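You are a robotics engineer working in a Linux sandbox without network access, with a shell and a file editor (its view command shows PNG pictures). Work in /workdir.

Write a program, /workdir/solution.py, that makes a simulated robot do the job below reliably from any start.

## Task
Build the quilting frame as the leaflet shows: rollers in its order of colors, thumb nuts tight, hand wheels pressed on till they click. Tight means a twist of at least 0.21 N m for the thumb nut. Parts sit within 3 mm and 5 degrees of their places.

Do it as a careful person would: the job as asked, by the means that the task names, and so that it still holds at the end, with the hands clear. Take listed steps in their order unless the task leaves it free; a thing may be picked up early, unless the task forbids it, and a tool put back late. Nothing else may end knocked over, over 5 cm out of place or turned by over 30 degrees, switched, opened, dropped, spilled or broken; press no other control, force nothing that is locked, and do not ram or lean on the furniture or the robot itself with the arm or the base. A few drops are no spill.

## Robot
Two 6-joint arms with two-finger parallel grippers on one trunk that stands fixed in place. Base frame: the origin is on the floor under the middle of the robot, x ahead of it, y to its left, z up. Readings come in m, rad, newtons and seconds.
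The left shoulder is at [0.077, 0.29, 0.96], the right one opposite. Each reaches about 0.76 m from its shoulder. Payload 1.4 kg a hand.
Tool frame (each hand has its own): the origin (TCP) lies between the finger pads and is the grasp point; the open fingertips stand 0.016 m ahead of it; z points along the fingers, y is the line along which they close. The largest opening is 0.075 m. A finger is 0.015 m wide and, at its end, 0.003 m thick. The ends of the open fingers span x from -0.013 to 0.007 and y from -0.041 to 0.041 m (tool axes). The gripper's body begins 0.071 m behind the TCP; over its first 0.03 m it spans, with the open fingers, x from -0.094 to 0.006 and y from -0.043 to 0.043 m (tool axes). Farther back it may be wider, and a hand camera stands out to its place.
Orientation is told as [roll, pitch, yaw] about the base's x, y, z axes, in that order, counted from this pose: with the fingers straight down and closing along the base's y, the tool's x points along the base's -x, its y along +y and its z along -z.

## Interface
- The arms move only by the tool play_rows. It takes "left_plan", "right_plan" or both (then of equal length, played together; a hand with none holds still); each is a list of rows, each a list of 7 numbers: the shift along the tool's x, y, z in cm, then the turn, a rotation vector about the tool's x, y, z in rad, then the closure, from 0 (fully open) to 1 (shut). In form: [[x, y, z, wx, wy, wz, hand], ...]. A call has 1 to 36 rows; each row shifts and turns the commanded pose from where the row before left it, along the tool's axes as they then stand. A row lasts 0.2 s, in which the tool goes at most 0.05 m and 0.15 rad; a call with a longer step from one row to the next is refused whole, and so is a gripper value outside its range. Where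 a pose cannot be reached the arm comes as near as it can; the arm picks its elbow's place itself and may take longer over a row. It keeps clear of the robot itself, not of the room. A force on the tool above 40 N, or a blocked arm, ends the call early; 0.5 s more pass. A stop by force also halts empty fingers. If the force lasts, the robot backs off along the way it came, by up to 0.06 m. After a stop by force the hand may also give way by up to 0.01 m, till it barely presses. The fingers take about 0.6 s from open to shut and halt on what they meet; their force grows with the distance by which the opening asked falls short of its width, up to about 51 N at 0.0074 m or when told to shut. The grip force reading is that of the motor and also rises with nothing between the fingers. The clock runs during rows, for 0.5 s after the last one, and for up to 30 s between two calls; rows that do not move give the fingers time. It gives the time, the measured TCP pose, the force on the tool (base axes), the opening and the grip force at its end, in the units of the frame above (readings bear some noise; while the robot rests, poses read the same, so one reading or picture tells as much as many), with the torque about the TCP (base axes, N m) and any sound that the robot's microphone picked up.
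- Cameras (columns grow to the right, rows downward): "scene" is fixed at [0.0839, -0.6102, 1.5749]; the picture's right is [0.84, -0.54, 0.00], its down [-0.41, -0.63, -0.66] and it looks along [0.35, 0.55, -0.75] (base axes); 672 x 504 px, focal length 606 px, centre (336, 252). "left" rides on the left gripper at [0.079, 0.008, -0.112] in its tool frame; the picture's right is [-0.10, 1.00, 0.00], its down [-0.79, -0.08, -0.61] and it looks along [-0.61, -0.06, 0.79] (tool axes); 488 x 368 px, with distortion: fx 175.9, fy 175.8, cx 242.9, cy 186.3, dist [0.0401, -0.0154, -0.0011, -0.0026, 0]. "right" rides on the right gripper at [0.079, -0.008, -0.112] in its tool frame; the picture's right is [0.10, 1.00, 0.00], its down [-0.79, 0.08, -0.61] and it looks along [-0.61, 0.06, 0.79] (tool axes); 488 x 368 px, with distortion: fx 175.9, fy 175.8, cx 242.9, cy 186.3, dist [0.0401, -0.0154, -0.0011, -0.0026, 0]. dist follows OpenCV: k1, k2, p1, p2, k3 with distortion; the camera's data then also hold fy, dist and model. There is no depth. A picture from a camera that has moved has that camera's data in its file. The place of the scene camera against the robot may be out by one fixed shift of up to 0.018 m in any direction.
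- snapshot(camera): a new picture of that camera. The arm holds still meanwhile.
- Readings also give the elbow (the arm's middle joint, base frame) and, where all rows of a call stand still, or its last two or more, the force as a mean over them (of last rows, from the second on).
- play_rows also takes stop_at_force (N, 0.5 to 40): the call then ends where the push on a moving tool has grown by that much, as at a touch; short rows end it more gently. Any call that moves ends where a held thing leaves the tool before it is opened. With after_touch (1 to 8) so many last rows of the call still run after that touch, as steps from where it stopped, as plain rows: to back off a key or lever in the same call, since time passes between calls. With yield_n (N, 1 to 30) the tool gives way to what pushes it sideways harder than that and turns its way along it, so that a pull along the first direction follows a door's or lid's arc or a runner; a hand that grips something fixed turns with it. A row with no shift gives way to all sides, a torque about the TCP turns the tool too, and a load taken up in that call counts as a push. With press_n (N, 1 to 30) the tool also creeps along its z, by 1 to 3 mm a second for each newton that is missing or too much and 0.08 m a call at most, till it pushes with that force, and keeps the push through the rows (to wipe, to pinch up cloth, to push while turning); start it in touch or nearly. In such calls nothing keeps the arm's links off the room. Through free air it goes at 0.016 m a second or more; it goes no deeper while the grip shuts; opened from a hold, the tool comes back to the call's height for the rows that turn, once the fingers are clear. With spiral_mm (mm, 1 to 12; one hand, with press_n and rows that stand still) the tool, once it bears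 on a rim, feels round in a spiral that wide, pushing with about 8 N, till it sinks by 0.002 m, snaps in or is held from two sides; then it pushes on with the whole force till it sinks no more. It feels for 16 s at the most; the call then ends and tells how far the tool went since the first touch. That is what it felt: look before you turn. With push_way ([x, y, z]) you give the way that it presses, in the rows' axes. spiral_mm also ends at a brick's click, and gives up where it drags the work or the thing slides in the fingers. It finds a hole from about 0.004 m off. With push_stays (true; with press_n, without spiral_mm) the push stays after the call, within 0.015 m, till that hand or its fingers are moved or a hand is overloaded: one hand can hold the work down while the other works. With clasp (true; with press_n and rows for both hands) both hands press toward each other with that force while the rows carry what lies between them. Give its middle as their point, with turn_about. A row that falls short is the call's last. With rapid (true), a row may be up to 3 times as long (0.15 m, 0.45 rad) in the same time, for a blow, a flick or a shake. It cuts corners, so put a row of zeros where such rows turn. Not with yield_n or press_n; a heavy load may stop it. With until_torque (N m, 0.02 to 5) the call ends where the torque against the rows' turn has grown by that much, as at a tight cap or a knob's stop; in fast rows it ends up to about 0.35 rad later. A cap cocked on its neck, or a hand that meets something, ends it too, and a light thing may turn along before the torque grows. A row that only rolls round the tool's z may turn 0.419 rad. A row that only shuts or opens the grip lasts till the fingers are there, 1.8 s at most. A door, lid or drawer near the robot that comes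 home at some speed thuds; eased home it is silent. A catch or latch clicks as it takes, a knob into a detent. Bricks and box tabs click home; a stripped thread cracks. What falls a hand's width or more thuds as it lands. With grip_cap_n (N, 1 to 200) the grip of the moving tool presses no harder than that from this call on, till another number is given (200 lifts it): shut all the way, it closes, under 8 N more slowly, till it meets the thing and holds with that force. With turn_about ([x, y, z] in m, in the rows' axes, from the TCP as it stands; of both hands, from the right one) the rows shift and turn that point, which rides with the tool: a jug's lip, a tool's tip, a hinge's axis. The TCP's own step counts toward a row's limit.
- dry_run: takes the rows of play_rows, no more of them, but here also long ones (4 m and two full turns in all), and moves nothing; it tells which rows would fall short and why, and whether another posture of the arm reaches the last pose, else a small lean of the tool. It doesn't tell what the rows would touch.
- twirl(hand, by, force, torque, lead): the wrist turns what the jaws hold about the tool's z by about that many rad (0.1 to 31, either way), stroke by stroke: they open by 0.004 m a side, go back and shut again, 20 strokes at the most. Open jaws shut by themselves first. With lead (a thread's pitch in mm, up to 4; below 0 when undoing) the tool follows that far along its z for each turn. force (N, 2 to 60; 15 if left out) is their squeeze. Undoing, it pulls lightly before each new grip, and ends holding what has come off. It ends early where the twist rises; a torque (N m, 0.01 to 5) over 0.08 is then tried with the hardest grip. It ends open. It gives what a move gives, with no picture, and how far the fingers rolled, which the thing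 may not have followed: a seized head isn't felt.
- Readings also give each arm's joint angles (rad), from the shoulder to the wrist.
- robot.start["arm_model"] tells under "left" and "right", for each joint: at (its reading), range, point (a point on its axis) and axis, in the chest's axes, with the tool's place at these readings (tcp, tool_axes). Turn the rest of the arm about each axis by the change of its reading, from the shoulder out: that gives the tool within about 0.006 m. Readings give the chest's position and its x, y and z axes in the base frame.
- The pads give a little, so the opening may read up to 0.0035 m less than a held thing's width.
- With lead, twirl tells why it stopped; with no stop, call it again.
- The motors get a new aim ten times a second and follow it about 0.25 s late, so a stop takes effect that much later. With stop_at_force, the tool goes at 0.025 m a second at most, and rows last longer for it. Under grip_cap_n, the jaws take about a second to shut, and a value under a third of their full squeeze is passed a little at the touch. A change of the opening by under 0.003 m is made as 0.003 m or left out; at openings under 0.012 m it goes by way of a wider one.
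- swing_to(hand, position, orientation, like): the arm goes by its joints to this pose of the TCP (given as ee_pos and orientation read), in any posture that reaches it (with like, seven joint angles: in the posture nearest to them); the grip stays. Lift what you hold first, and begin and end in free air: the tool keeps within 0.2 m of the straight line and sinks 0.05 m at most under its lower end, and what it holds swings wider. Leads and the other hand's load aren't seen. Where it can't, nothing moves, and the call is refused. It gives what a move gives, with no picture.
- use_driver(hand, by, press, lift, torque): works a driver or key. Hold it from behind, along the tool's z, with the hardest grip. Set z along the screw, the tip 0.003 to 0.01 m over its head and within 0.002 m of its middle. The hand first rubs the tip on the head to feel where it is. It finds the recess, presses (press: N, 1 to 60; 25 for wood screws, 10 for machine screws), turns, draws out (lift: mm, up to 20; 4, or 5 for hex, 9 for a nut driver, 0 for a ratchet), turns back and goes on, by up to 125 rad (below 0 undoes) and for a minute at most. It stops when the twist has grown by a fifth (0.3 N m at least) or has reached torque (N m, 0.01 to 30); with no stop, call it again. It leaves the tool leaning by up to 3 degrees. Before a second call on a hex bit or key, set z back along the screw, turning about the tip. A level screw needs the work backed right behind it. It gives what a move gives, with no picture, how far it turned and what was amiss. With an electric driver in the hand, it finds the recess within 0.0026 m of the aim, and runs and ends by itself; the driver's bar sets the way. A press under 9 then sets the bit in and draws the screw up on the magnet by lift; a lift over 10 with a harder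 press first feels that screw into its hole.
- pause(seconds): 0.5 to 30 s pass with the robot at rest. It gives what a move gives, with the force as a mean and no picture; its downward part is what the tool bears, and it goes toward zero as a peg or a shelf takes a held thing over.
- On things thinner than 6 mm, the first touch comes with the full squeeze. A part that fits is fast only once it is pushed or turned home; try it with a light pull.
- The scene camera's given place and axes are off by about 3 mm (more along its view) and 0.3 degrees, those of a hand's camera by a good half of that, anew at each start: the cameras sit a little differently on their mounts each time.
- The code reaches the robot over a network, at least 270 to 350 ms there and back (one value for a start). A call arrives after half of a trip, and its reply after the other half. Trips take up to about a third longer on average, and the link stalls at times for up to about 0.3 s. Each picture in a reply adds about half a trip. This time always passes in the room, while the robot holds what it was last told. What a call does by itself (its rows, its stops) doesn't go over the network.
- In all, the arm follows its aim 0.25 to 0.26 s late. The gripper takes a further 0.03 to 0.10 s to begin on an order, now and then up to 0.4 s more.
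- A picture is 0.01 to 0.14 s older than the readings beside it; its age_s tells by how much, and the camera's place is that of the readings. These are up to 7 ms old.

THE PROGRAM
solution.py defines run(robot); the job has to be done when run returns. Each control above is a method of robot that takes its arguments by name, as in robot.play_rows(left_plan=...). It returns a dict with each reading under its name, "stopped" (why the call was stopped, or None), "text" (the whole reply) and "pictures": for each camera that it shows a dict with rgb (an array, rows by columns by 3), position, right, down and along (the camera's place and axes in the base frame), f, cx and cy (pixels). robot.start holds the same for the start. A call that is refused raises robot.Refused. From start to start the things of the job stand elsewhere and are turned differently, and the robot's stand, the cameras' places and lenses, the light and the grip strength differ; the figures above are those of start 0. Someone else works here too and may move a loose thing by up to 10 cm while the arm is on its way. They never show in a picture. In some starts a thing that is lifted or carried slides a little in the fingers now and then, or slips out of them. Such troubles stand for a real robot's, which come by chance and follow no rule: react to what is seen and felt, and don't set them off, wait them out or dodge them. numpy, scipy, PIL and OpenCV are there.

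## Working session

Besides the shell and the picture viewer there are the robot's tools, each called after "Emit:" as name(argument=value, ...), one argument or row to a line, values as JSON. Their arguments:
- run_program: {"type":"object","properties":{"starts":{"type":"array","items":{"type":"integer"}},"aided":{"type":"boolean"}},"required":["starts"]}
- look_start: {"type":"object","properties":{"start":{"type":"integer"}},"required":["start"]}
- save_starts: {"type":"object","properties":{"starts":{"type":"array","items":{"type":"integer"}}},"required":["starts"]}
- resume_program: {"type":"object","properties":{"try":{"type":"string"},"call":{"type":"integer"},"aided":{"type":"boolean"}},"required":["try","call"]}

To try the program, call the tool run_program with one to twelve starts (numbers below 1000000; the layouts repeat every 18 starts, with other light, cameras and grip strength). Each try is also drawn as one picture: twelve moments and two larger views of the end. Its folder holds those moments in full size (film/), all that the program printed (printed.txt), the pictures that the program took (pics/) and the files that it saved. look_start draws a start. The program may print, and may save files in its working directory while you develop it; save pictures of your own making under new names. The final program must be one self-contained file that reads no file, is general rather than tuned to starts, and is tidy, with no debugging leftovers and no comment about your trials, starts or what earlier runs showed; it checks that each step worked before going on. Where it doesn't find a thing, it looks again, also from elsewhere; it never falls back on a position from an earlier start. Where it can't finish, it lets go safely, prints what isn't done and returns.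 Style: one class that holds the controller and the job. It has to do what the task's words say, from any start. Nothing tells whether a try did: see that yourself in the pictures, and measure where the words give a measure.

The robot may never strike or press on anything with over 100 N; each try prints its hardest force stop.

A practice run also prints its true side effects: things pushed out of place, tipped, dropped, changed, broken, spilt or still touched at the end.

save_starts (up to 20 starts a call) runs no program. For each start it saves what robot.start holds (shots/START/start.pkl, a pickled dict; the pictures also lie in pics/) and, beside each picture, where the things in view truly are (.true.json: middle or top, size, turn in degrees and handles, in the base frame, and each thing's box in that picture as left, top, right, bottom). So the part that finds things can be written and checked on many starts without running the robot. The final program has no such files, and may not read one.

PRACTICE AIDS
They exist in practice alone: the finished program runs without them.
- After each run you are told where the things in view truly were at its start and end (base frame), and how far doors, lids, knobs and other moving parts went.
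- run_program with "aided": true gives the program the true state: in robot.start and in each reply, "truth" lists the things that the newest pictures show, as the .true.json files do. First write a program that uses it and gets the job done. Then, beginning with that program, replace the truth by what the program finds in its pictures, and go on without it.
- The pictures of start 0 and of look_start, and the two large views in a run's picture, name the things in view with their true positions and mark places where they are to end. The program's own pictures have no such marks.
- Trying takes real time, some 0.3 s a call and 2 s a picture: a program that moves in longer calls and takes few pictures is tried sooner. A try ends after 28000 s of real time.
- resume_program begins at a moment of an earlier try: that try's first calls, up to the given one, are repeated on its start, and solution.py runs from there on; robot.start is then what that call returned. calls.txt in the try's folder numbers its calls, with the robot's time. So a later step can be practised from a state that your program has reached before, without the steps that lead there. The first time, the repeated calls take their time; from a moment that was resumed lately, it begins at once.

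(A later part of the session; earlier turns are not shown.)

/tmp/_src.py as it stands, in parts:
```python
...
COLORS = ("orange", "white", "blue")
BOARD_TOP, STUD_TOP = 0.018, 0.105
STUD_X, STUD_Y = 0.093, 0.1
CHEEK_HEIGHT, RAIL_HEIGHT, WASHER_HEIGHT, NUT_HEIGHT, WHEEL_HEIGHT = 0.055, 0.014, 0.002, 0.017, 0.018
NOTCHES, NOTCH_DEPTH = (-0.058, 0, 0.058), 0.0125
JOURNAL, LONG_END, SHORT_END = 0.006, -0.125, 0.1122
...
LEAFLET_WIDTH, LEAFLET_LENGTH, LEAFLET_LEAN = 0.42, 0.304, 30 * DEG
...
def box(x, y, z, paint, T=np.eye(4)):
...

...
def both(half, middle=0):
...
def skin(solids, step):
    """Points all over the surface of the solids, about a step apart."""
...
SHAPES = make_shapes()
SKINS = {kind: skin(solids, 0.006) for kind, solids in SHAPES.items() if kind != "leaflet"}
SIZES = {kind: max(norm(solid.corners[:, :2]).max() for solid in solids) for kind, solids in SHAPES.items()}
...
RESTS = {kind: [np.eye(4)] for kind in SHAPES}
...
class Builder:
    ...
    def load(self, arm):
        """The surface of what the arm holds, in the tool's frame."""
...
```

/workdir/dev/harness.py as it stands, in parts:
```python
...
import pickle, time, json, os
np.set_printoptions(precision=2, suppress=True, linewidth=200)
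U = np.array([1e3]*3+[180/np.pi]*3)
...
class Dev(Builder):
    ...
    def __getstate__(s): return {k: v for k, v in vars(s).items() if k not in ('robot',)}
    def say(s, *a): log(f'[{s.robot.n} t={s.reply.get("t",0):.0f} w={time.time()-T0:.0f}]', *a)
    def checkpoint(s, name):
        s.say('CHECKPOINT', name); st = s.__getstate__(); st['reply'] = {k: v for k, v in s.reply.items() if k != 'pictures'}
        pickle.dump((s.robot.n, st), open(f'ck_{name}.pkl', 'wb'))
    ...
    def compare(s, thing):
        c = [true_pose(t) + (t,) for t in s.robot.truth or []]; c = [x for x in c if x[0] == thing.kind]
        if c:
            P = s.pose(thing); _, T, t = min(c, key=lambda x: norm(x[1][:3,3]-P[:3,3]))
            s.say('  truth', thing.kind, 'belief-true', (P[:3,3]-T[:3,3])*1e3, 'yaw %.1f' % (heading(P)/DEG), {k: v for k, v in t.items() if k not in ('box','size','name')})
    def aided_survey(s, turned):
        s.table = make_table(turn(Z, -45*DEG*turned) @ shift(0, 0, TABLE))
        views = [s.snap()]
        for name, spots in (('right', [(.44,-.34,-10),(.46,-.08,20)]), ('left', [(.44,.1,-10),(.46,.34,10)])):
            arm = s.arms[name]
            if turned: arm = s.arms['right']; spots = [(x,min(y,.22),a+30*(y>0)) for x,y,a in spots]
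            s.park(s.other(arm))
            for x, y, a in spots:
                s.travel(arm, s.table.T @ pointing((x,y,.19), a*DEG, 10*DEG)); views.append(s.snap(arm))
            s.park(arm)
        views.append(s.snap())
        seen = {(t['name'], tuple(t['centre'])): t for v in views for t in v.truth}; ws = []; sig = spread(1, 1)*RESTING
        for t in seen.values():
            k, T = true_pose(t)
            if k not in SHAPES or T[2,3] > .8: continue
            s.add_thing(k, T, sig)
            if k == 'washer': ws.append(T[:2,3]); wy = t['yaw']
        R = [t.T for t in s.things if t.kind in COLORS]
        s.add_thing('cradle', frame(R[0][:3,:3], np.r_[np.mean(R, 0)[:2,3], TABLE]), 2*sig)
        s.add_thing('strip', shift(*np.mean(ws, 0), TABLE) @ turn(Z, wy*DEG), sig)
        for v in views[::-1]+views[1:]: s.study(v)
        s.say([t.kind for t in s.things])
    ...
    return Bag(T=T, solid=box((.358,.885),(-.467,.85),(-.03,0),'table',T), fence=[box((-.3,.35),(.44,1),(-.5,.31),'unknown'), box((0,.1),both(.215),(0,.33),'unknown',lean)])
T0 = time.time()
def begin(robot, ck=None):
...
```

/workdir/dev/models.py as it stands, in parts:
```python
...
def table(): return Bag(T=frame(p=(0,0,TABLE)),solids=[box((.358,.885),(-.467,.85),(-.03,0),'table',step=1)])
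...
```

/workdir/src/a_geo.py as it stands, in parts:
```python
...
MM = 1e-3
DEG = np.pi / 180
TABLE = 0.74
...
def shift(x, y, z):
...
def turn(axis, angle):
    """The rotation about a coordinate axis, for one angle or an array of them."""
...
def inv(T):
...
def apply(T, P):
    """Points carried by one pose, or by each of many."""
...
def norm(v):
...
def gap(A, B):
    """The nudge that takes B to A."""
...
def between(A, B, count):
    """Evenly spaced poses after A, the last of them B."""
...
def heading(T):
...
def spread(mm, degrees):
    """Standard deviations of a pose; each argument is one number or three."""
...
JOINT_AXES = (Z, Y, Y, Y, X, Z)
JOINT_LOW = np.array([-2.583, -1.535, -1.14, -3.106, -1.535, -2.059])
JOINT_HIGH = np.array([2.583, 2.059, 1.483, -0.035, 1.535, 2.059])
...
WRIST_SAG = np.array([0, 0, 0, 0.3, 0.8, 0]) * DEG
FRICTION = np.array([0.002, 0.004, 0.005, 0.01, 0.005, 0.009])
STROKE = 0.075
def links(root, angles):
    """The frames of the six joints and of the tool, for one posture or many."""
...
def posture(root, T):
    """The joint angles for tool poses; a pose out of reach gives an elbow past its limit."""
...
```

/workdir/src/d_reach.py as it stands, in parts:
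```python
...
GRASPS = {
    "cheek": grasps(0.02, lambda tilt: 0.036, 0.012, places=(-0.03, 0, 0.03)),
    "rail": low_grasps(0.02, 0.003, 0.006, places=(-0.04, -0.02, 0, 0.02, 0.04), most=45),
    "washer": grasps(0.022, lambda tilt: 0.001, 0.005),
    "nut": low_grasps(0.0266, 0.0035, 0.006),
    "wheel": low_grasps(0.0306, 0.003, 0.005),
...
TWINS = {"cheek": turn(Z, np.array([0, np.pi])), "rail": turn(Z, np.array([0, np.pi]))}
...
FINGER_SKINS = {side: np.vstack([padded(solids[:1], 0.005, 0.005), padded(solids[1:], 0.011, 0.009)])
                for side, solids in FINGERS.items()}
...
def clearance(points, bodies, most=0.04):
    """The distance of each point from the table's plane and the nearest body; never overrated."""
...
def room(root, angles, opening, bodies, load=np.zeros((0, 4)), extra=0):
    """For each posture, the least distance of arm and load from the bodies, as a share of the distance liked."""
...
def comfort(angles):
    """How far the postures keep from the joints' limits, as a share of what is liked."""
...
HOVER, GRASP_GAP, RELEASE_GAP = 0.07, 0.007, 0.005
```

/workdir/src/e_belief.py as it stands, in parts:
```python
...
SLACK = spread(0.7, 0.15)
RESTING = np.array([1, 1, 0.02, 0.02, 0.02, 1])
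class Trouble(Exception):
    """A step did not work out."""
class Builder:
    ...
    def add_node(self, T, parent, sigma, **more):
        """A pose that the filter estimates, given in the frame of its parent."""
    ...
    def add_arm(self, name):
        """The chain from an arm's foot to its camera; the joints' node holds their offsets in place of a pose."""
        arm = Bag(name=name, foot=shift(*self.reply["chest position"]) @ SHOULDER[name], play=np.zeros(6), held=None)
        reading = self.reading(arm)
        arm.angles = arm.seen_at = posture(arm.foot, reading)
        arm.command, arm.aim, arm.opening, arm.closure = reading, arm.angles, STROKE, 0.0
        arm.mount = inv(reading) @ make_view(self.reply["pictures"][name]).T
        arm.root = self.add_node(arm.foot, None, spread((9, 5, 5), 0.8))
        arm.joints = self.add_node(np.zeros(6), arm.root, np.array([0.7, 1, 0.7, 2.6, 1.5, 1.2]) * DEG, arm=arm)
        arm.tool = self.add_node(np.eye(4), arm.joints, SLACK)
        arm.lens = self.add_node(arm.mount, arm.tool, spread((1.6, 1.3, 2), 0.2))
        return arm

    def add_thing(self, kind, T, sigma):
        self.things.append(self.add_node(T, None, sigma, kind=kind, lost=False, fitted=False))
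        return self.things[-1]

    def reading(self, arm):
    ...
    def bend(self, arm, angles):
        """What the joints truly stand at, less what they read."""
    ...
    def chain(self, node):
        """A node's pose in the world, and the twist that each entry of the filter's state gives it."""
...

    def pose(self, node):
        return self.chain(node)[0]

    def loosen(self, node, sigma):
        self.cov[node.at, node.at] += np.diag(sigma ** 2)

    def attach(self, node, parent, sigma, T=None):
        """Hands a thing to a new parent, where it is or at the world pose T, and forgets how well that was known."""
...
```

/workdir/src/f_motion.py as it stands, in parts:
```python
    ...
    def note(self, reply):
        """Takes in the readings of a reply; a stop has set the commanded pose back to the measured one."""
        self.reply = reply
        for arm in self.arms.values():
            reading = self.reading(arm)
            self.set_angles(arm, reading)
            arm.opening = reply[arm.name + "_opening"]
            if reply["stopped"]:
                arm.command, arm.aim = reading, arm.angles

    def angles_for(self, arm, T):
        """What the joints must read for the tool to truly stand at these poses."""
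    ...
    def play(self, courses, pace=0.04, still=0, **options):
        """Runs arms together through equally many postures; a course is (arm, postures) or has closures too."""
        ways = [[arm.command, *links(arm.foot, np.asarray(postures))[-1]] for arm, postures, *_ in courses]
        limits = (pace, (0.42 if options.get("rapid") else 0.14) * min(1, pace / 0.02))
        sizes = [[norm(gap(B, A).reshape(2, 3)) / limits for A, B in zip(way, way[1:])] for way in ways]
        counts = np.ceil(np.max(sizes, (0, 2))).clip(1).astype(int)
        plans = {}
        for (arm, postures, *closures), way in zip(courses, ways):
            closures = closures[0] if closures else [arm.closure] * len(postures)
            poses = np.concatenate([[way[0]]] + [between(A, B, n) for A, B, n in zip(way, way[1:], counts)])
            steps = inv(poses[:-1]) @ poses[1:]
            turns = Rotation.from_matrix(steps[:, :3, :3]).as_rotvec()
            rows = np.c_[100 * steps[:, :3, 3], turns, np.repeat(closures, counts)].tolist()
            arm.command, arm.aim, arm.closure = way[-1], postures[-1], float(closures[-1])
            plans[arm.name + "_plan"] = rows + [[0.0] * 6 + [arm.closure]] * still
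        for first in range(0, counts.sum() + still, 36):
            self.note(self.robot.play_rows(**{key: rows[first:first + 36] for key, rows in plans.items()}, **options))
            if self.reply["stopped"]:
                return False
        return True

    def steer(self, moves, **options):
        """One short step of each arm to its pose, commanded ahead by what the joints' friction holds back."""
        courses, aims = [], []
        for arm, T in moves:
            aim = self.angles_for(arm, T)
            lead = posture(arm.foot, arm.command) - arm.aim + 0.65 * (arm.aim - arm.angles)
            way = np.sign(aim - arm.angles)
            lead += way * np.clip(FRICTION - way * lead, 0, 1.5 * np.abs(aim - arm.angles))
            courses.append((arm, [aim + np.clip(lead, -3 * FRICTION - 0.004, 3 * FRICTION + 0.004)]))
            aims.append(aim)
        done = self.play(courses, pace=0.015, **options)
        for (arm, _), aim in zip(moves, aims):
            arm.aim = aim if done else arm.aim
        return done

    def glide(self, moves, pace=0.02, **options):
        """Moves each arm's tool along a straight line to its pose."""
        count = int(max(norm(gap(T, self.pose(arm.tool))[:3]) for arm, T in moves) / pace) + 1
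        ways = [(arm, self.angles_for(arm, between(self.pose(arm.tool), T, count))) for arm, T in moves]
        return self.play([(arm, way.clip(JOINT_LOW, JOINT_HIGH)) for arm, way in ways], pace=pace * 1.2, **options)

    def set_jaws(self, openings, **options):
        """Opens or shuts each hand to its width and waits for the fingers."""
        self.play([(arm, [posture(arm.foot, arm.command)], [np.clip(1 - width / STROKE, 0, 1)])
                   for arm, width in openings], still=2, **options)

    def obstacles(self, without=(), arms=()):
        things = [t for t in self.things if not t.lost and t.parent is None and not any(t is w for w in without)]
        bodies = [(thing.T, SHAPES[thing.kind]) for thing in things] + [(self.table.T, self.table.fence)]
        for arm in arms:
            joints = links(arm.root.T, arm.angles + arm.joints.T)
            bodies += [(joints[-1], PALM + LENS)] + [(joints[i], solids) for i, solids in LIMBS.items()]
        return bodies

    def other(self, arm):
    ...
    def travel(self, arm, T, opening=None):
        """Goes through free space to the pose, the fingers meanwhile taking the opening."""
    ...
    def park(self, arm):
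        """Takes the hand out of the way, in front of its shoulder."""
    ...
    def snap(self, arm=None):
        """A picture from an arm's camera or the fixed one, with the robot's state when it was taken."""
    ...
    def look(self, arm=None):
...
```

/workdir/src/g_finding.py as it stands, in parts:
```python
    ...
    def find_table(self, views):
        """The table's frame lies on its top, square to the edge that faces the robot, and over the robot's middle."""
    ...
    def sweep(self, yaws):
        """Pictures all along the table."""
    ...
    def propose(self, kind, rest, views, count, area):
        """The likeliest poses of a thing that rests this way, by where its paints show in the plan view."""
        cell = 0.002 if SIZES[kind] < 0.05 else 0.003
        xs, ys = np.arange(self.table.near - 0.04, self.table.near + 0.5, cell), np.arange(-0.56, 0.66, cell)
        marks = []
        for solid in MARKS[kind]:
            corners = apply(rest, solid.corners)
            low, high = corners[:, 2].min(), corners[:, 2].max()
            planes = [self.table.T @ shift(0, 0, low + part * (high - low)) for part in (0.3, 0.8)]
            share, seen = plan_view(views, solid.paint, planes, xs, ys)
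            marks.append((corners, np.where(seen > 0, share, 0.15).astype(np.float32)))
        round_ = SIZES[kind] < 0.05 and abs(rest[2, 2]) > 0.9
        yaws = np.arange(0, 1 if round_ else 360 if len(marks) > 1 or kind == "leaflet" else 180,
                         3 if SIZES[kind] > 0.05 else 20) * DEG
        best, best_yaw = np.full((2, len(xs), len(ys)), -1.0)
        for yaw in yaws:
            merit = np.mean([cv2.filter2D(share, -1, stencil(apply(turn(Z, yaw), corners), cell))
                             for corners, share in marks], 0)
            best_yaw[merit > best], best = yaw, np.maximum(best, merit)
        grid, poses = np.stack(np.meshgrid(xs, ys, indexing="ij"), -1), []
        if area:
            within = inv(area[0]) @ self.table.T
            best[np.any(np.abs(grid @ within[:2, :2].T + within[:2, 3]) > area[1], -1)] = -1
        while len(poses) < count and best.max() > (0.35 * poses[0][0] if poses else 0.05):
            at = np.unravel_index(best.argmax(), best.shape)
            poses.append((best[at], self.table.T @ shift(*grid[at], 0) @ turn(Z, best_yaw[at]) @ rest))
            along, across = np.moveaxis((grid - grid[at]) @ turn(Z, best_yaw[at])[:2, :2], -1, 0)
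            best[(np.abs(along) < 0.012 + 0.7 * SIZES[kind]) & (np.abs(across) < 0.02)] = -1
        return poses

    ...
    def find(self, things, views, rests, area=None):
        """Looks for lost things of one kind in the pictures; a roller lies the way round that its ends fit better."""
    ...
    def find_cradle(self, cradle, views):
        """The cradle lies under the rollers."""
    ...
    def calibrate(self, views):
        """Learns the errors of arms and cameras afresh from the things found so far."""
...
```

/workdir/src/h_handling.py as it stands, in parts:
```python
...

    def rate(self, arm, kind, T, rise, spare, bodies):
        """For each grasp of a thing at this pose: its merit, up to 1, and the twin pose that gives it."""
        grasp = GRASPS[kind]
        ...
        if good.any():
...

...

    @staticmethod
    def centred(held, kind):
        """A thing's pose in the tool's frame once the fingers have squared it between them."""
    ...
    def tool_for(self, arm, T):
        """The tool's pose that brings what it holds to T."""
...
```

```bash
cd /workdir && python3 - <<'E'
import re
def sub(f,a,b,n=1):
    s=open(f).read();assert a in s,(f,a);open(f,'w').write(s.replace(a,b,n))
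def cut(f,a,b,new):
    s=open(f).read();i=s.index(a);j=s.index(b,i);open(f,'w').write(s[:i]+new+s[j:])
sub('src/a_geo.py','FRICTION = np.array([0.002, 0.004, 0.005, 0.01, 0.005, 0.009])','FRICTION = np.array([0.001, 0.005, 0.005, 0.008, 0.007, 0.007])')
sub('src/e_belief.py','arm.command, arm.aim, arm.opening, arm.closure = reading, arm.angles, STROKE, 0.0','arm.command, arm.bias, arm.friction, arm.opening, arm.closure = reading, np.zeros(6), FRICTION, STROKE, 0.0')
f='src/f_motion.py'
sub(f,'arm.command, arm.aim = reading, arm.angles','arm.command = reading')
sub(f,'arm.command, arm.aim, arm.closure = way[-1], postures[-1], float(closures[-1])','arm.command, arm.closure = way[-1], float(closures[-1])')
cut(f,'    def steer(self','    def glide(','''    def steer(self, arm, T, pace=0.005, **options):
        """One slow step to the pose, commanded ahead by what the joints' friction holds back.

        The sticky wrist joints are left alone where they are nearly right; the others make up for them.
        """
        start, (*joints, tool) = arm.angles, links(arm.foot, arm.angles)
        need = self.angles_for(arm, T) - start
        levers = np.array([np.cross(F[:3, k], tool[:3, 3] - F[:3, 3]) for F, k in zip(joints, JOINT_AXES)]).T
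        idle = need[3:] * (np.abs(need[3:]) < 0.006)
        need += np.r_[np.linalg.solve(levers[:, :3], levers[:, 3:] @ idle), -idle]
        way = np.sign(need) * (np.abs(need) > 0.0006)
        lead = np.where(way, way * arm.friction, 0.8 * (posture(arm.foot, arm.command) - start - arm.bias))
        done = self.play([(arm, [start + need + arm.bias + lead])], pace=pace, still=2, **options)
        miss = np.clip(start + need - arm.angles, -0.01, 0.01) * np.abs(way) * done
        arm.bias = np.clip(arm.bias + 0.35 * miss, -0.02, 0.02)
        arm.friction = np.clip(arm.friction + 0.1 * way * miss, 0.6 * FRICTION, 2 * FRICTION)
        return done

''')
sub(f,'''        return self.play([(arm, way.clip(JOINT_LOW, JOINT_HIGH)) for arm, way in ways], pace=pace * 1.2, **options)''','''        return self.play([(arm, way.clip(JOINT_LOW, JOINT_HIGH) + arm.bias) for arm, way in ways], pace * 1.2, **options)''')
cut(f,'        things = [t for t in self.things if not t.lost and t.parent is None','        for arm in arms:','''        skipped = [*without, *(arm.held for arm in self.arms.values())]
        bodies = [(self.pose(t), SHAPES[t.kind]) for t in self.present() if not any(t is s for s in skipped)]
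        bodies.append((self.table.T, self.table.fence))
''')
f='src/e_belief.py'
sub(f,'''        self.things.append(self.add_node(T, None, sigma, kind=kind, lost=False, fitted=False))
        return self.things[-1]
''','''        self.things.append(self.add_node(T, None, sigma, kind=kind, lost=True, seat=None))
        return self.things[-1]

    def all_of(self, *kinds):
        return [thing for thing in self.things if thing.kind in kinds]

    def present(self):
        return [thing for thing in self.things if not thing.lost]
''')
sub(f,'''    def pose(self, node):
        return self.chain(node)[0]
''','''    def pose(self, node):
        if node is None:
            return np.eye(4)
        if node.arm:
            return links(self.pose(node.parent), node.arm.angles + self.bend(node.arm, node.arm.angles))[-1]
        return self.pose(node.parent) @ node.T
''')
f='src/g_finding.py'
sub(f,'''        yaws = np.arange(0, 1 if round_ else 360 if len(marks) > 1 or kind == "leaflet" else 180,
                         3 if SIZES[kind] > 0.05 else 20) * DEG
''','''        span = (-9, 10) if kind == "leaflet" else (0, 1 if round_ else 360 if len(marks) > 1 else 180)
        yaws = np.arange(*span, 3 if SIZES[kind] > 0.05 else 20) * DEG
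''')
E
cat > src/i_job.py <<'E'

    # ------------------------------------------------------------ the survey

    def search_for(self, kind, views):
        """Looks in the pictures for the lost things of a kind where they lie at first."""
        lost = [thing for thing in self.all_of(kind) if thing.lost]
        holder, extent = HOLDERS.get(kind, (None, None))
        holders = [thing for thing in self.all_of(holder) if not thing.lost]
        if kind == "cradle" and lost:
            self.find_cradle(lost[0], views)
        elif lost and (holders or kind != "washer"):
            self.find(lost, views, RESTS[kind][:1], (holders[0].T, extent) if holders else None)

    def survey(self):
        """Finds the table and all that is on it, and learns the robot's errors on the way."""
        for group in INVENTORY:
            for kind, count in group.items():
                for _ in range(count):
                    self.add_thing(kind, np.eye(4), SLACK)
        self.base, = self.all_of("base")
        views = [self.snap()]
        self.find_table(views)
        self.table.fence.append(box((self.table.near + 0.32, 1), (-0.4, 0.3), (0, 0.3), "unknown"))
        views += self.sweep(np.array([-20, 15, -20, 20, -15, 10]) * DEG)
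        for group in INVENTORY:
            for kind in group:
                self.search_for(kind, views)
            self.calibrate(views)
        leaflet, = self.all_of("leaflet")
        if not leaflet.lost:
            self.table.fence[-1] = box((0, 0.1), both(LEAFLET_WIDTH / 2 + 0.01), (0, LEAFLET_LENGTH + 0.01), "unknown",
                                       inv(self.table.T) @ leaflet.T @ shift(-0.004, 0, 0) @ turn(Y, LEAFLET_LEAN))
        leaflet.lost = True
        self.views = views  # DEV

    # ------------------------------------------------------------ drawing the frame into reach

    def loose(self, kind):
        return [thing for thing in self.all_of(kind) if not thing.lost and thing.seat is None]

    def frame_parts(self):
        return [thing for thing in self.things if thing is self.base or thing.parent is self.base]

    def stands(self):
        """The poses to which the frame can slide without touching anything or leaving the table."""
        now = self.pose(self.base)
        rim = skin(SHAPES["base"][:1], 0.012)
        rim = rim[np.any(np.abs(rim[:, :2]) > (0.11, 0.122), 1)] + (0, 0, 0.01)
        bodies = [(shift(0, 0, 0.01) @ T, solids) for T, solids in self.obstacles(self.frame_parts())]
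        least = min(0.012, clearance(apply(now, rim), bodies).min() - MM)
        middle = apply(inv(self.table.T), self.home[:3, 3])
        for x, y, yaw in itertools.product(np.arange(-0.09, 0.01, 0.015), (0, -0.02, -0.04), (0, -9, -18, -24)):
            T = self.table.T @ shift(*(middle + (x, y, 0))) @ turn(Z, yaw * DEG)
            points = apply(between(now, T, 5), rim)
            inside = apply(inv(self.table.T), points[-1])[:, 0].min() > self.table.near
            if inside and clearance(points.reshape(-1, 3), bodies).min() > least:
                yield T

    def best_stand(self, fittings):
        """Where the frame should stand for the arms to reach all these fittings with ease."""
        takings = {}
        for kind, arm in itertools.product({fitting.kind for fitting in fittings}, self.arms.values()):
            merits = [self.rate(arm, kind, self.pose(t), (0, 0, HOVER), GRASP_GAP, self.obstacles([t]))[0]
                      for t in self.loose(kind)]
            takings[kind, arm.name] = np.mean(np.clip(merits, 0, 1), 0) if merits else np.zeros(1)

        def ease(T):
            merits = [max(np.max(np.minimum(takings[f.kind, arm.name], self.rate(arm, f.kind, T @ f.goal, f.rise)[0])
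                                 - 0.5 * GRASPS[f.kind].cost) for arm in self.arms.values()) for f in fittings]
            return (min(merits) + np.mean(merits)) / 2

        now = self.pose(self.base)
        options = [(ease(T) - 0.1 - norm(gap(T, now) * (1, 1, 1, 0, 0, 0.2)), T) for T in self.stands()]
        self.options = options + [(ease(now), now)]  # DEV
        return max([(ease(now), None)] + options, key=lambda option: option[0])[1]

    def slide_frame(self, goal):
        """Takes the frame by both sides and slides it to the goal."""
        now, plans = self.pose(self.base), []
        for arm, side in zip(self.arms.values(), (1, -1)):
            part = max((t for t in self.all_of("cheek", "rail") if t.seat is not None and side * t.T[1, 3] > 0),
                       key=lambda t: t.T[2, 3])
            plan = self.plan_carry(part.kind, now @ part.T, goal @ part.T, (0, 0, HOVER), self.obstacles([part]), [arm],
                                   free=True)
            if plan.merit < 0.2:
                return
            plans.append((part, plan))
        for part, plan in plans:
            self.reach_for(part, plan)
        self.set_jaws([(plan.arm, 0) for _, plan in plans])
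        holds = [(plan.arm, inv(self.pose(self.base)) @ self.pose(plan.arm.tool)) for _, plan in plans]
        way = between(self.pose(self.base), goal, int(norm(gap(goal, now) * (1, 1, 1, 0, 0, 0.15)) / 0.008) + 1)
        self.play([(arm, self.angles_for(arm, way @ hold) + arm.bias) for arm, hold in holds], pace=0.012, still=2)
        ends = [self.pose(arm.tool)[:3, 3] - apply(goal, hold[:3, 3]) for arm, hold in holds]
        self.attach(self.base, None, spread(3, 1.5) * RESTING, shift(*np.mean(ends, 0) * (1, 1, 0)) @ goal)
        self.set_jaws([(arm, 0.02 + 2 * GRASP_GAP) for arm, _ in holds])
        self.glide([(arm, shift(0, 0, HOVER) @ self.pose(arm.tool)) for arm, _ in holds], still=1)
        for arm, _ in holds:
            self.look(arm)

    # ------------------------------------------------------------ fitting parts

    def bring(self, fitting):
        """Takes the handiest part for the fitting and holds it over its place."""
        goal = self.pose(self.base) @ fitting.goal
        plans = [(self.plan_carry(t.kind, self.pose(t), goal, fitting.rise, self.obstacles([t]), self.arms.values()), t)
                 for t in self.loose(fitting.kind)]
        plan, thing = max(plans, key=lambda pair: pair[0].merit)
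        self.plan = plan  # DEV
        arm = plan.arm
        self.park(self.other(arm))
        self.take(thing, plan)

        def target():
            return self.tool_for(arm, self.pose(self.base) @ fitting.goal @ plan.goal)

        self.travel(arm, shift(*fitting.rise) @ target())
        return arm, thing, plan, target

    def lower_in(self, arm, target, entry):
        """Lowers what the hand holds over the studs or into the notches, which it meets at the entry height."""
        self.look(arm)
        self.descend(arm, target, entry + np.array([0.012, 0.008]))
        self.look(arm)
        self.descend(arm, target, entry + np.array([0.005, 0.002, -0.001, -0.004, -0.008]))

    def put(self, fitting):
        arm, thing, plan, target = self.bring(fitting)
        self.lower_in(arm, target, fitting.entry)
        rest = fitting.entry - 0.008
        self.descend(arm, target, np.linspace(rest, 0, int(rest / 0.016) + 2)[1:])
        self.release(arm, self.base, self.pose(self.base) @ fitting.seat @ plan.goal)
        thing.seat = fitting.seat
        self.glide([(arm, shift(0, 0, HOVER) @ self.pose(arm.tool))], still=1)
        self.look(arm)
        return thing
E
cat >> src/d_reach.py <<'E'


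# ---------------------------------------------------------------- the job

INVENTORY = ({"base": 1}, {"leaflet": 1, "orange": 1, "blue": 1, "cheek": 2, "rail": 2},
             {"cradle": 1, "white": 1, "strip": 1, "wheel": 3, "nut": 4, "washer": 4})
HOLDERS = {"washer": ("strip", (0.11, 0.008)), "white": ("cradle", (0.03, 0.07))}
CHEEK_TOP = BOARD_TOP + CHEEK_HEIGHT
RAIL_TOP = CHEEK_TOP + RAIL_HEIGHT
AXLE_HEIGHT = CHEEK_TOP - NOTCH_DEPTH + JOURNAL
STUDS = list(itertools.product((STUD_X, -STUD_X), (STUD_Y, -STUD_Y)))


def fitting(kind, seat, top, short=0):
    """A part's seat on the base; it meets the frame at the height top, and the hand stops short of the seat."""
    goal = shift(0, 0, short) @ seat
    return Bag(kind=kind, seat=seat, goal=goal, entry=top - goal[2, 3], rise=(0, 0, top - goal[2, 3] + 0.02))


def make_stages(colors):
    """The leaflet's steps; those of one stage are done with the frame at one stand."""
    sides = (STUD_Y, -STUD_Y)
    return [[fitting("cheek", shift(0, y, BOARD_TOP), STUD_TOP) for y in sides],
            [fitting(color, shift(x, 0, AXLE_HEIGHT) @ turn(Z, 90 * DEG), CHEEK_TOP + 0.0115)
             for color, x in zip(colors, NOTCHES)],
            [fitting("rail", shift(0, y, CHEEK_TOP), STUD_TOP) for y in sides]
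            + [fitting("washer", shift(x, y, RAIL_TOP), STUD_TOP, 0.008) for x, y in STUDS]
            + [fitting("nut", shift(x, y, RAIL_TOP + WASHER_HEIGHT), STUD_TOP, 0.008) for x, y in STUDS]]
E
python3 - <<'E'
def sub(f,a,b,n=1):
    s=open(f).read();assert a in s,(f,a);open(f,'w').write(s.replace(a,b,n))
def cut(f,a,b,new):
    s=open(f).read();i=s.index(a);j=s.index(b,i);open(f,'w').write(s[:i]+new+s[j:])
f='/workdir/src/h_handling.py'
cut(f,'    def rate(','    @staticmethod','''    def rate(self, arm, kind, T, rise, spare=0, bodies=None):
        """For each grasp of a thing at this pose: its merit, up to 1, and the twin pose that gives it."""
        grasp = GRASPS[kind]
        tools = T @ TWINS[kind] @ grasp.poses[:, None]
        angles, above = (self.angles_for(arm, poses) for poses in (tools, shift(*rise) @ tools))
        merit = np.minimum(np.minimum(comfort(angles), comfort(above)), 1)
        good = merit > 0.15
        if bodies and good.any():
            true = posture(arm.root.T, tools[good])
            free = room(arm.root.T, true, grasp.width + 2 * spare, bodies + [(T, SHAPES[kind])])
            merit[good] = np.minimum(merit[good], free / 0.7)
        merit -= 0.02 * (angles[..., 4] ** 2 + angles[..., 5] ** 2)
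        return merit.max(1), T @ TWINS[kind][merit.argmax(1)]

    def plan_carry(self, kind, start, goal, rise, bodies, arms, free=False):
        """The arm and grasp that best take a thing from one pose to another, where there may be nothing in the way."""
        plans = []
        for arm in arms:
            taking, starts = self.rate(arm, kind, start, (0, 0, HOVER), GRASP_GAP, bodies)
            if taking.max() > 0.15:
                giving, goals = self.rate(arm, kind, goal, rise, RELEASE_GAP, None if free else bodies)
                merit = np.minimum(taking, giving)
                i = np.argmax(merit - GRASPS[kind].cost + 0.2 * (taking + giving))
                plans.append(Bag(arm=arm, merit=merit[i], grasp=GRASPS[kind].poses[i],
                                 start=inv(start) @ starts[i], goal=inv(goal) @ goals[i]))
        return max(plans, key=lambda plan: plan.merit, default=Bag(merit=-1))

    def descend(self, arm, target, heights):
        """Steps the tool down onto the pose that target() gives, through these heights over it."""
        for height in heights:
            if not self.steer(arm, shift(0, 0, height) @ target()):
                raise Trouble(f"the {arm.name} hand met something: {self.reply['stopped']}")

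    def reach_for(self, thing, plan):
        """Brings the open fingers round the thing as planned."""
        arm = plan.arm

        def target():
            return self.pose(thing) @ plan.start @ plan.grasp

        self.travel(arm, shift(0, 0, HOVER) @ target(), GRASPS[thing.kind].width + 2 * GRASP_GAP)
        self.look(arm)
        top = apply(self.pose(thing), SKINS[thing.kind])[:, 2].max()
        above = top + 0.004 - apply(target(), FINGER_SKINS[1][:, :3])[:, 2].min()
        self.glide([(arm, shift(0, 0, above + 0.008) @ target())])
        self.descend(arm, target, [above])
        self.look(arm)
        self.descend(arm, target, [0.5 * above, 0])

    def take(self, thing, plan):
        """Grips the thing as planned and lifts it."""
        arm, width = plan.arm, GRASPS[thing.kind].width
        self.reach_for(thing, plan)
        self.set_jaws([(arm, 0)])
        if abs(arm.opening - width + 0.0015) > 0.003:
            raise Trouble(f"the fingers shut to {arm.opening:.4f} m on the {thing.kind}")
        held = inv(self.pose(arm.tool)) @ self.pose(thing) @ plan.start
        self.attach(thing, arm.lens, spread(0.8, 1), self.pose(arm.tool) @ self.centred(held, thing.kind))
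        arm.held = thing
        self.glide([(arm, shift(0, 0, HOVER) @ self.pose(arm.tool))], still=1)
        self.look(arm)

''')
f='/workdir/dev/harness.py'
cut(f,'    def steer(s','    def set_jaws(','''    def steer(s, arm, T, **o):
        r = super().steer(arm, T, **o)
        s.say('  steer', arm.name[0], 'err', (gap(s.pose(arm.tool), T)*U).round(1), 'F', s.reply[arm.name+'_ft_force'], 'z %.1f' % ((s.pose(arm.tool)[2,3]-TABLE)*1e3))
        return r
    def take(s, thing, plan):
        s.say('TAKE', thing.kind, s.pose(thing)[:3,3], plan.arm.name, 'merit %.2f' % plan.merit, plan.grasp[:3,3]*1e3, 'tilt %.0f' % (np.arccos(-plan.grasp[2,2])/DEG))
        super().take(thing, plan); s.compare(thing)
    def release(s, arm, *a):
        t = arm.held; s.compare(t); super().release(arm, *a)
''')
cut(f,'    def aided_survey','T0 = time.time()','')
sub(f,"s.say('  truth', thing.kind, 'belief-true', (P[:3,3]-T[:3,3])*1e3, 'yaw %.1f' % (heading(P)/DEG), {k: v for k, v in t.items() if k not in ('box','size','name')})","s.say('  truth', thing.kind, 'belief-true', ((P[:3,3]-T[:3,3])*1e3).round(1), 'yaw %.1f' % (heading(P)/DEG), *[v for k, v in t.items() if k not in ('box','size','name')])")
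sub(f,"st = s.__getstate__(); ","st = s.__getstate__(); st.pop('views', 0); ")
E
cat > dev/x5.py <<'E'
def script(b):
    if not b.things:
        b.survey();b.home=b.pose(b.base);b.say('lost',[t.kind for t in b.things if t.lost]);b.k=0;b.checkpoint('survey')
    S=make_stages(COLORS);k=0
    for si,stage in enumerate(S):
        for i,f in enumerate(stage):
            k+=1
            if k<=b.k: continue
            if k>STOP: return
            if i==0 and si>0:
                T=b.best_stand(stage);b.say('STAND',sorted([(round(m,2),round(T[0,3],3),round(T[1,3],3),round(heading(T)/DEG)) for m,T in b.options])[::-1][:5],b.options[-1][0])
                if T is not None: b.slide_frame(T);b.compare(b.base)
            t=b.put(f);b.compare(t);b.k=k;b.checkpoint('k%d'%k)
STOP=11
E
sed -i 's/^np.set_printoptions(precision=2, suppress=True, linewidth=200)/np.set_printoptions(precision=3, suppress=True, linewidth=200, legacy="1.25")/' dev/harness.py
dev/mk.sh dev/x5.py
```

```text
(no output)
```

Emit:
run_program(
  starts=[0],
  aided=true,
)

```text
start 0: the program ran to its end; ended at 83 s after 28 calls; force stops 0; side effects: none; picture: runs/013_start0/film.png
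truly, at the start (base frame, m): frame base middle [0.548, -0.017, 0.792], turned -86.0 degrees; side cheek middle [0.537, -0.19, 0.767], turned -87.0 degrees; cap rail middle [0.533, -0.309, 0.747], turned -87.0 degrees; side cheek middle [0.545, -0.259, 0.767], turned -86.0 degrees; cap rail middle [0.507, -0.365, 0.747], turned -95.0 degrees; orange roller middle [0.551, 0.154, 0.76], turned -89.0 degrees; white roller middle [0.551, 0.258, 0.76], turned -89.0 degrees; blue roller middle [0.551, 0.206, 0.76], turned -89.0 degrees; washer middle [0.492, 0.433, 0.756], turned -6.0 degrees; washer middle [0.546, 0.427, 0.756], turned -6.0 degrees; washer middle [0.6, 0.421, 0.756], turned -6.0 degrees; washer middle [0.653, 0.415, 0.756], turned -6.0 degrees; hand wheel middle [0.418, 0.333, 0.749], turned 0.0 degrees; hand wheel middle [0.572, 0.337, 0.749], turned 7.0 degrees; hand wheel middle [0.691, 0.352, 0.749], turned 23.0 degrees; thumb nut middle [0.481, -0.429, 0.748], turned -30.0 degrees
truly, at the end (base frame, m): frame base middle [0.548, -0.017, 0.792], turned -86.0 degrees; side cheek middle [0.536, -0.199, 0.75], turned -95.0 degrees; cap rail middle [0.533, -0.309, 0.747], turned -87.0 degrees; side cheek middle [0.545, -0.259, 0.767], turned -86.0 degrees; cap rail middle [0.507, -0.365, 0.747], turned -95.0 degrees; orange roller middle [0.551, 0.154, 0.76], turned -89.0 degrees; white roller middle [0.551, 0.258, 0.76], turned -89.0 degrees; blue roller middle [0.551, 0.206, 0.76], turned -89.0 degrees; washer middle [0.492, 0.433, 0.756], turned -6.0 degrees; washer middle [0.546, 0.427, 0.756], turned -6.0 degrees; washer middle [0.6, 0.421, 0.756], turned -6.0 degrees; washer middle [0.653, 0.415, 0.756], turned -6.0 degrees; hand wheel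 middle [0.572, 0.337, 0.749], turned 7.0 degrees; hand wheel middle [0.691, 0.352, 0.749], turned 23.0 degrees; thumb nut middle [0.481, -0.429, 0.748], turned -30.0 degrees; thumb nut middle [0.538, -0.421, 0.748], turned -2.0 degrees
      ~~~~~~^^^
  File "solution.py", line 1476, in script
    t=b.put(f);b.compare(t);b.k=k;b.checkpoint('k%d'%k)
  File "solution.py", line 1382, in put
    arm, thing, plan, target = self.bring(fitting)
                               ~~~~~~~~~~^^^^^^^^^
  File "solution.py", line 1371, in bring
    self.travel(arm, shift(*fitting.rise) @ target())
    ~~~~~~~~~~~^^^^^^^^^^^^^^^^^^^^^^^^^^^^^^^^^^^^^^
  File "solution.py", line 965, in travel
    raise Trouble(f"the {arm.name} arm was stopped on its way: {self.reply['stopped']}")
<run_path>.Trouble: the right arm was stopped on its way: stopped in row 7 (right hand): the held thing left the tool; the commanded pose is now the measured one
```

```bash
cd /workdir && cut -c1-230 runs/013_start0/log.txt | grep -v "look [0-9] \|look 1[0-8] " | head -30; tail -4 runs/013_start0/calls.txt | cut -c1-250; python3 - <<'E'
import pickle
r=pickle.load(open('/workdir/runs/013_start0/rec.pkl','rb'))
print(r[-1][3]['text'][:300]);print({k:v for k,v in r[-1][3].items() if 'left' not in k and k not in('truth','text')})
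E
```

```text
[16 t=33 w=42] lost ['leaflet']
[16 t=33 w=42] CHECKPOINT survey
[17 t=62 w=54] TAKE cheek [ 0.539 -0.192  0.74 ] right merit 0.78 [-3.064  0.    38.571] tilt 50
[19 t=67 w=57] look 19 right jump [ 1.86  -0.12  -0.091  0.154 -0.208 -0.192] ba8/242 or9/42 bl10/17 ch6/121 ch7/157 ra9/73 ra10/38 cr6/3 wh7/5 nu8/17 nu9/23
[21 t=70 w=59]   steer r err [-0.7 -0.4 -0.1 -0.2  0.3  0.1] F [-3.8, -1.2, 1.9] z 74.6
[22 t=70 w=60] look 22 right jump [ 0.161  0.049  0.169  0.035 -0.073  0.059] ba7/267 or8/21 bl8/8 ch5/138 ch8/184 ra9/34 cr7/3 nu8/21
[23 t=73 w=61]   steer r err [-1.8 -0.4 -1.8 -0.   0.   0.1] F [-1.9, -0.7, 1.5] z 54.8
[24 t=75 w=62]   steer r err [ 1.2  0.3  0.8  0.  -0.2  0.1] F [-1.6, -0.5, 2.4] z 39.5
[25 t=77 w=64]   jaws [('r', 0, 0.0198, 51.4)]
[27 t=79 w=67] look 27 right jump [-0.568  0.019 -0.966 -0.047  0.197  0.11 ] ba7/122 or9/41 bl7/14 ch10/54 ch8/154 ra9/77 ra9/11 cr7/3 nu8/15 nu8/23 held moved [ 0.157 -0.021 -0.674 -0.128 -0.146  0.069]
[27 t=79 w=67]   truth cheek belief-true [ 1.9 -2.6  2.2] yaw 2.7 [0.533, -0.19, 0.83] -87.0 1 [0.801, 0.86]
   !! 28 play_rows stopped in row 7 (right hand): the held thing left the tool; the commanded pose is now the measured one {'heard': 'thud'}
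Traceback (most recent call last):
  File "solution.py", line 1461, in run
    try: script(b)
         ~~~~~~^^^
  File "solution.py", line 1476, in script
    t=b.put(f);b.compare(t);b.k=k;b.checkpoint('k%d'%k)
  File "solution.py", line 1382, in put
    arm, thing, plan, target = self.bring(fitting)
                               ~~~~~~~~~~^^^^^^^^^
  File "solution.py", line 1371, in bring
    self.travel(arm, shift(*fitting.rise) @ target())
    ~~~~~~~~~~~^^^^^^^^^^^^^^^^^^^^^^^^^^^^^^^^^^^^^^
  File "solution.py", line 965, in travel
    raise Trouble(f"the {arm.name} arm was stopped on its way: {self.reply['stopped']}")
<run_path>.Trouble: the right arm was stopped on its way: stopped in row 7 (right hand): the held thing left the tool; the commanded pose is now the measured one

25 77.0 s play_rows
26 78.9 s play_rows
27 79.2 s snapshot
28 82.5 s play_rows
t: 82.5
left_ee_pos: [0.281, 0.301, 0.9781]
left_orientation: [-0.023, -0.215, 0.045]
left_ft_force: [-0.4, -0.1, 0.0]
left_wrist_torque: [0.04, 0.02, 0.01]
left_opening: 0.075
left_gripper_force: 0.1
left_joint angles: [-0.023, -0.227, 0.0, 2.019, 1.134, 1.553, 0.023]
left_elbow: [0.02, 0.299, 1.21
{'stopped': 'stopped in row 7 (right hand): the held thing left the tool; the commanded pose is now the measured one', 't': 82.5, 'right_ee_pos': [0.5572, -0.1544, 0.9296], 'right_orientation': [-0.061, -0.841, 0.12], 'right_ft_force': [-1.0, -0.1, 0.3], 'right_wrist_torque': [-0.02, 0.0, -0.01], 'right_opening': 0.0, 'right_gripper_force': 39.1, 'right_joint angles': [0.344, 0.44, 0.0, 1.674, 0.209, 1.798, 0.152], 'right_elbow': [0.185, -0.2549, 1.199], "right joints allow a turn about the tool's z of": [1.92, -2.269], 'chest position': [-0.0001, -0.0002, 0.9599], 'chest axes': [[1.0, 0.0, 0.0], [0.0, 1.0, 0.0], [0.0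, 0.0, 1.0]], 'heard': 'thud', 'stopped in row 7 (right hand)': 'the held thing left the tool; the commanded pose is now the measured one'}
```

View /workdir/runs/013_start0/film.png

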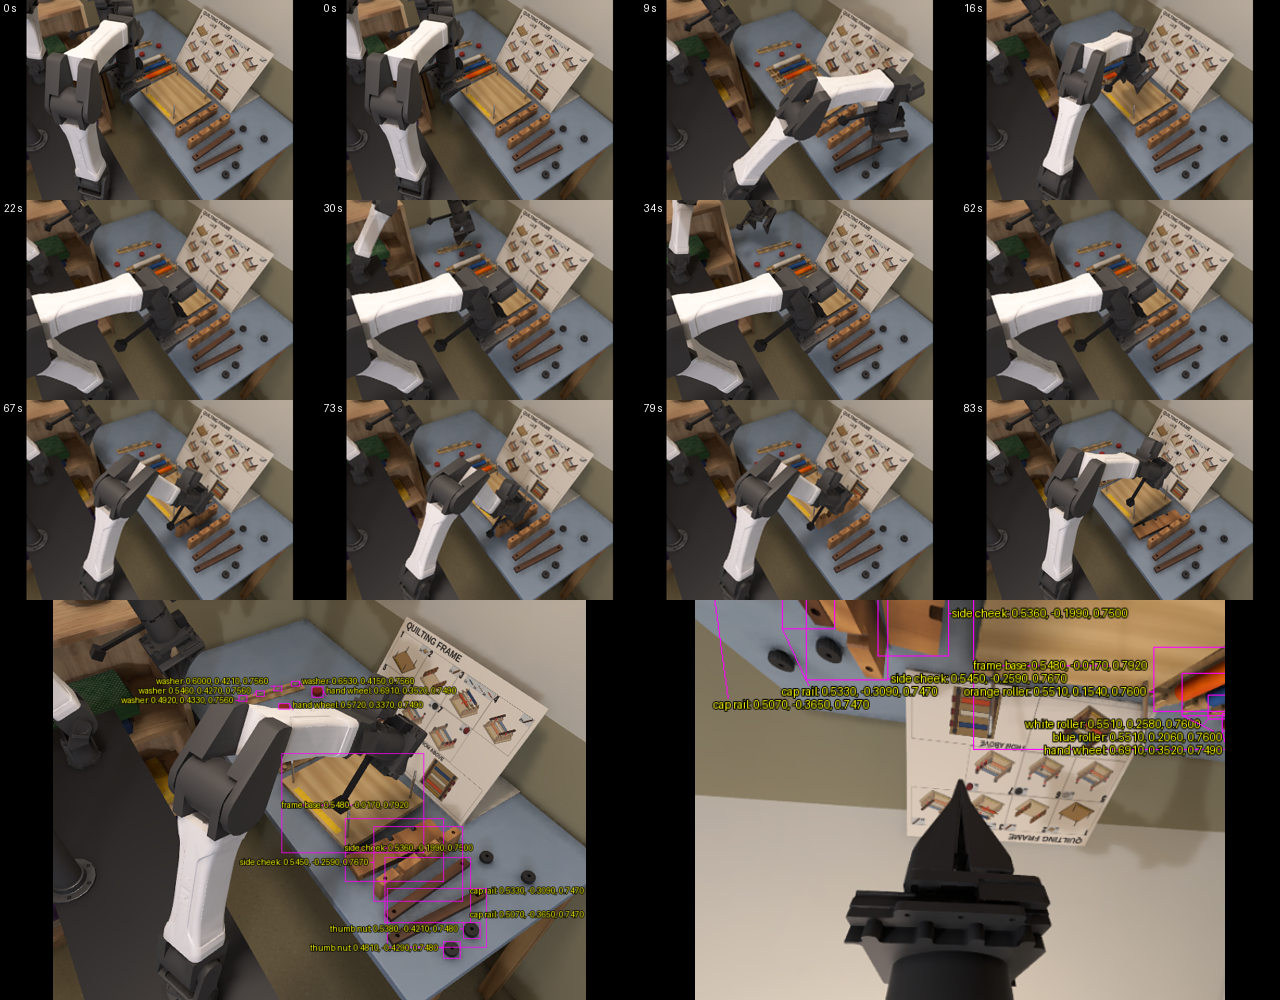

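Emit:
run_program(
  starts=[2,4],
  aided=true,
)

```text
start 2: the program ran to its end; ended at 648 s after 334 calls; force stops 0; side effects: none; picture: runs/014_start2/film.png
truly, at the start (base frame, m): frame base middle [0.559, -0.009, 0.792], turned -92.0 degrees; side cheek middle [0.54, -0.191, 0.767], turned -85.0 degrees; cap rail middle [0.597, -0.315, 0.747], turned -90.0 degrees; side cheek middle [0.56, -0.246, 0.767], turned -90.0 degrees; cap rail middle [0.543, -0.366, 0.747], turned -88.0 degrees; orange roller middle [0.563, 0.167, 0.76], turned -90.0 degrees; white roller middle [0.563, 0.271, 0.76], turned -90.0 degrees; blue roller middle [0.563, 0.219, 0.76], turned -90.0 degrees; washer middle [0.442, 0.421, 0.756], turned -8.0 degrees; washer middle [0.496, 0.413, 0.756], turned -8.0 degrees; washer middle [0.549, 0.406, 0.756], turned -8.0 degrees; washer middle [0.603, 0.398, 0.756], turned -8.0 degrees; hand wheel middle [0.422, 0.341, 0.749], turned 3.0 degrees; hand wheel middle [0.546, 0.338, 0.749], turned -5.0 degrees; hand wheel middle [0.737, 0.354, 0.749], turned -27.0 degrees; thumb nut middle [0.448, -0.42, 0.748], turned 3.0 degrees
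truly, at the end (base frame, m): frame base middle [0.508, -0.024, 0.792], turned -102.0 degrees; side cheek middle [0.487, -0.123, 0.785], turned -102.0 degrees; cap rail middle [0.527, 0.073, 0.82], turned -102.0 degrees; side cheek middle [0.527, 0.073, 0.785], turned -102.0 degrees; cap rail middle [0.487, -0.122, 0.822], turned -102.0 degrees; orange roller middle [0.449, -0.02, 0.806], turned -12.0 degrees; white roller middle [0.506, -0.031, 0.806], turned -12.0 degrees; blue roller middle [0.562, -0.043, 0.806], turned -12.0 degrees; washer middle [0.397, -0.104, 0.83], turned -67.0 degrees; washer middle [0.438, 0.092, 0.828], turned -40.0 degrees; washer middle [0.619, 0.055, 0.828], turned -42.0 degrees; washer middle [0.578, -0.141, 0.83], turned -53.0 degrees; hand wheel middle [0.422, 0.341, 0.749], turned 3.0 degrees; hand wheel middle [0.546, 0.338, 0.749], turned -5.0 degrees; hand wheel middle [0.737, 0.354, 0.749], turned -27.0 degrees; thumb nut middle [0.448, -0.42, 0.748], turned 3.0 degrees

start 4: the program ran to its end; ended at 298 s after 152 calls; force stops 0; side effects: qf roller blue is still touched; picture: runs/014_start4/film.png
truly, at the start (base frame, m): frame base middle [0.537, -0.014, 0.792], turned -97.0 degrees; side cheek middle [0.56, -0.19, 0.767], turned -90.0 degrees; cap rail middle [0.514, -0.3, 0.747], turned -99.0 degrees; side cheek middle [0.519, -0.236, 0.767], turned -90.0 degrees; cap rail middle [0.547, -0.361, 0.747], turned -86.0 degrees; orange roller middle [0.563, 0.167, 0.76], turned -90.0 degrees; white roller middle [0.563, 0.271, 0.76], turned -90.0 degrees; blue roller middle [0.563, 0.219, 0.76], turned -90.0 degrees; washer middle [0.485, 0.463, 0.756], turned -15.0 degrees; washer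 middle [0.537, 0.448, 0.756], turned -15.0 degrees; washer middle [0.589, 0.434, 0.756], turned -15.0 degrees; washer middle [0.641, 0.42, 0.756], turned -15.0 degrees; hand wheel middle [0.418, 0.356, 0.749], turned 4.0 degrees; hand wheel middle [0.524, 0.345, 0.749], turned 2.0 degrees; hand wheel middle [0.654, 0.346, 0.749], turned -7.0 degrees; thumb nut middle [0.441, -0.421, 0.748], turned 8.0 degrees
truly, at the end (base frame, m): frame base middle [0.529, -0.029, 0.792], turned -106.0 degrees; side cheek middle [0.558, 0.067, 0.786], turned -106.0 degrees; cap rail middle [0.514, -0.3, 0.747], turned -99.0 degrees; side cheek middle [0.503, -0.125, 0.785], turned -106.0 degrees; cap rail middle [0.547, -0.361, 0.747], turned -86.0 degrees; orange roller middle [0.478, -0.021, 0.814], turned 147.0 degrees; white roller middle [0.533, -0.036, 0.816], turned -16.0 degrees; blue roller middle [0.564, 0.214, 0.822], turned -90.0 degrees; washer middle [0.537, 0.448, 0.756], turned -15.0 degrees; washer middle [0.589, 0.434, 0.756], turned -15.0 degrees; washer middle [0.641, 0.42, 0.756], turned -15.0 degrees; hand wheel middle [0.524, 0.345, 0.749], turned 2.0 degrees; hand wheel middle [0.654, 0.346, 0.749], turned -7.0 degrees; thumb nut middle [0.441, -0.421, 0.748], turned 8.0 degrees; thumb nut middle [0.514, -0.417, 0.748], turned -3.0 degrees; thumb nut middle [0.578, -0.423, 0.748], turned 6.0 degrees
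ine 1461, in run
    try: script(b)
         ~~~~~~^^^
  File "solution.py", line 1476, in script
    t=b.put(f);b.compare(t);b.k=k;b.checkpoint('k%d'%k)
  File "solution.py", line 1382, in put
    arm, thing, plan, target = self.bring(fitting)
                               ~~~~~~~~~~^^^^^^^^^
  File "solution.py", line 1371, in bring
    self.travel(arm, shift(*fitting.rise) @ target())
    ~~~~~~~~~~~^^^^^^^^^^^^^^^^^^^^^^^^^^^^^^^^^^^^^^
  File "solution.py", line 962, in travel
    way = self.route(arm, T, max(arm.opening, opening or 0))
  File "solution.py", line 956, in route
    raise Trouble(f"the {arm.name} arm finds no free way")
<run_path>.Trouble: the left arm finds no free way
```

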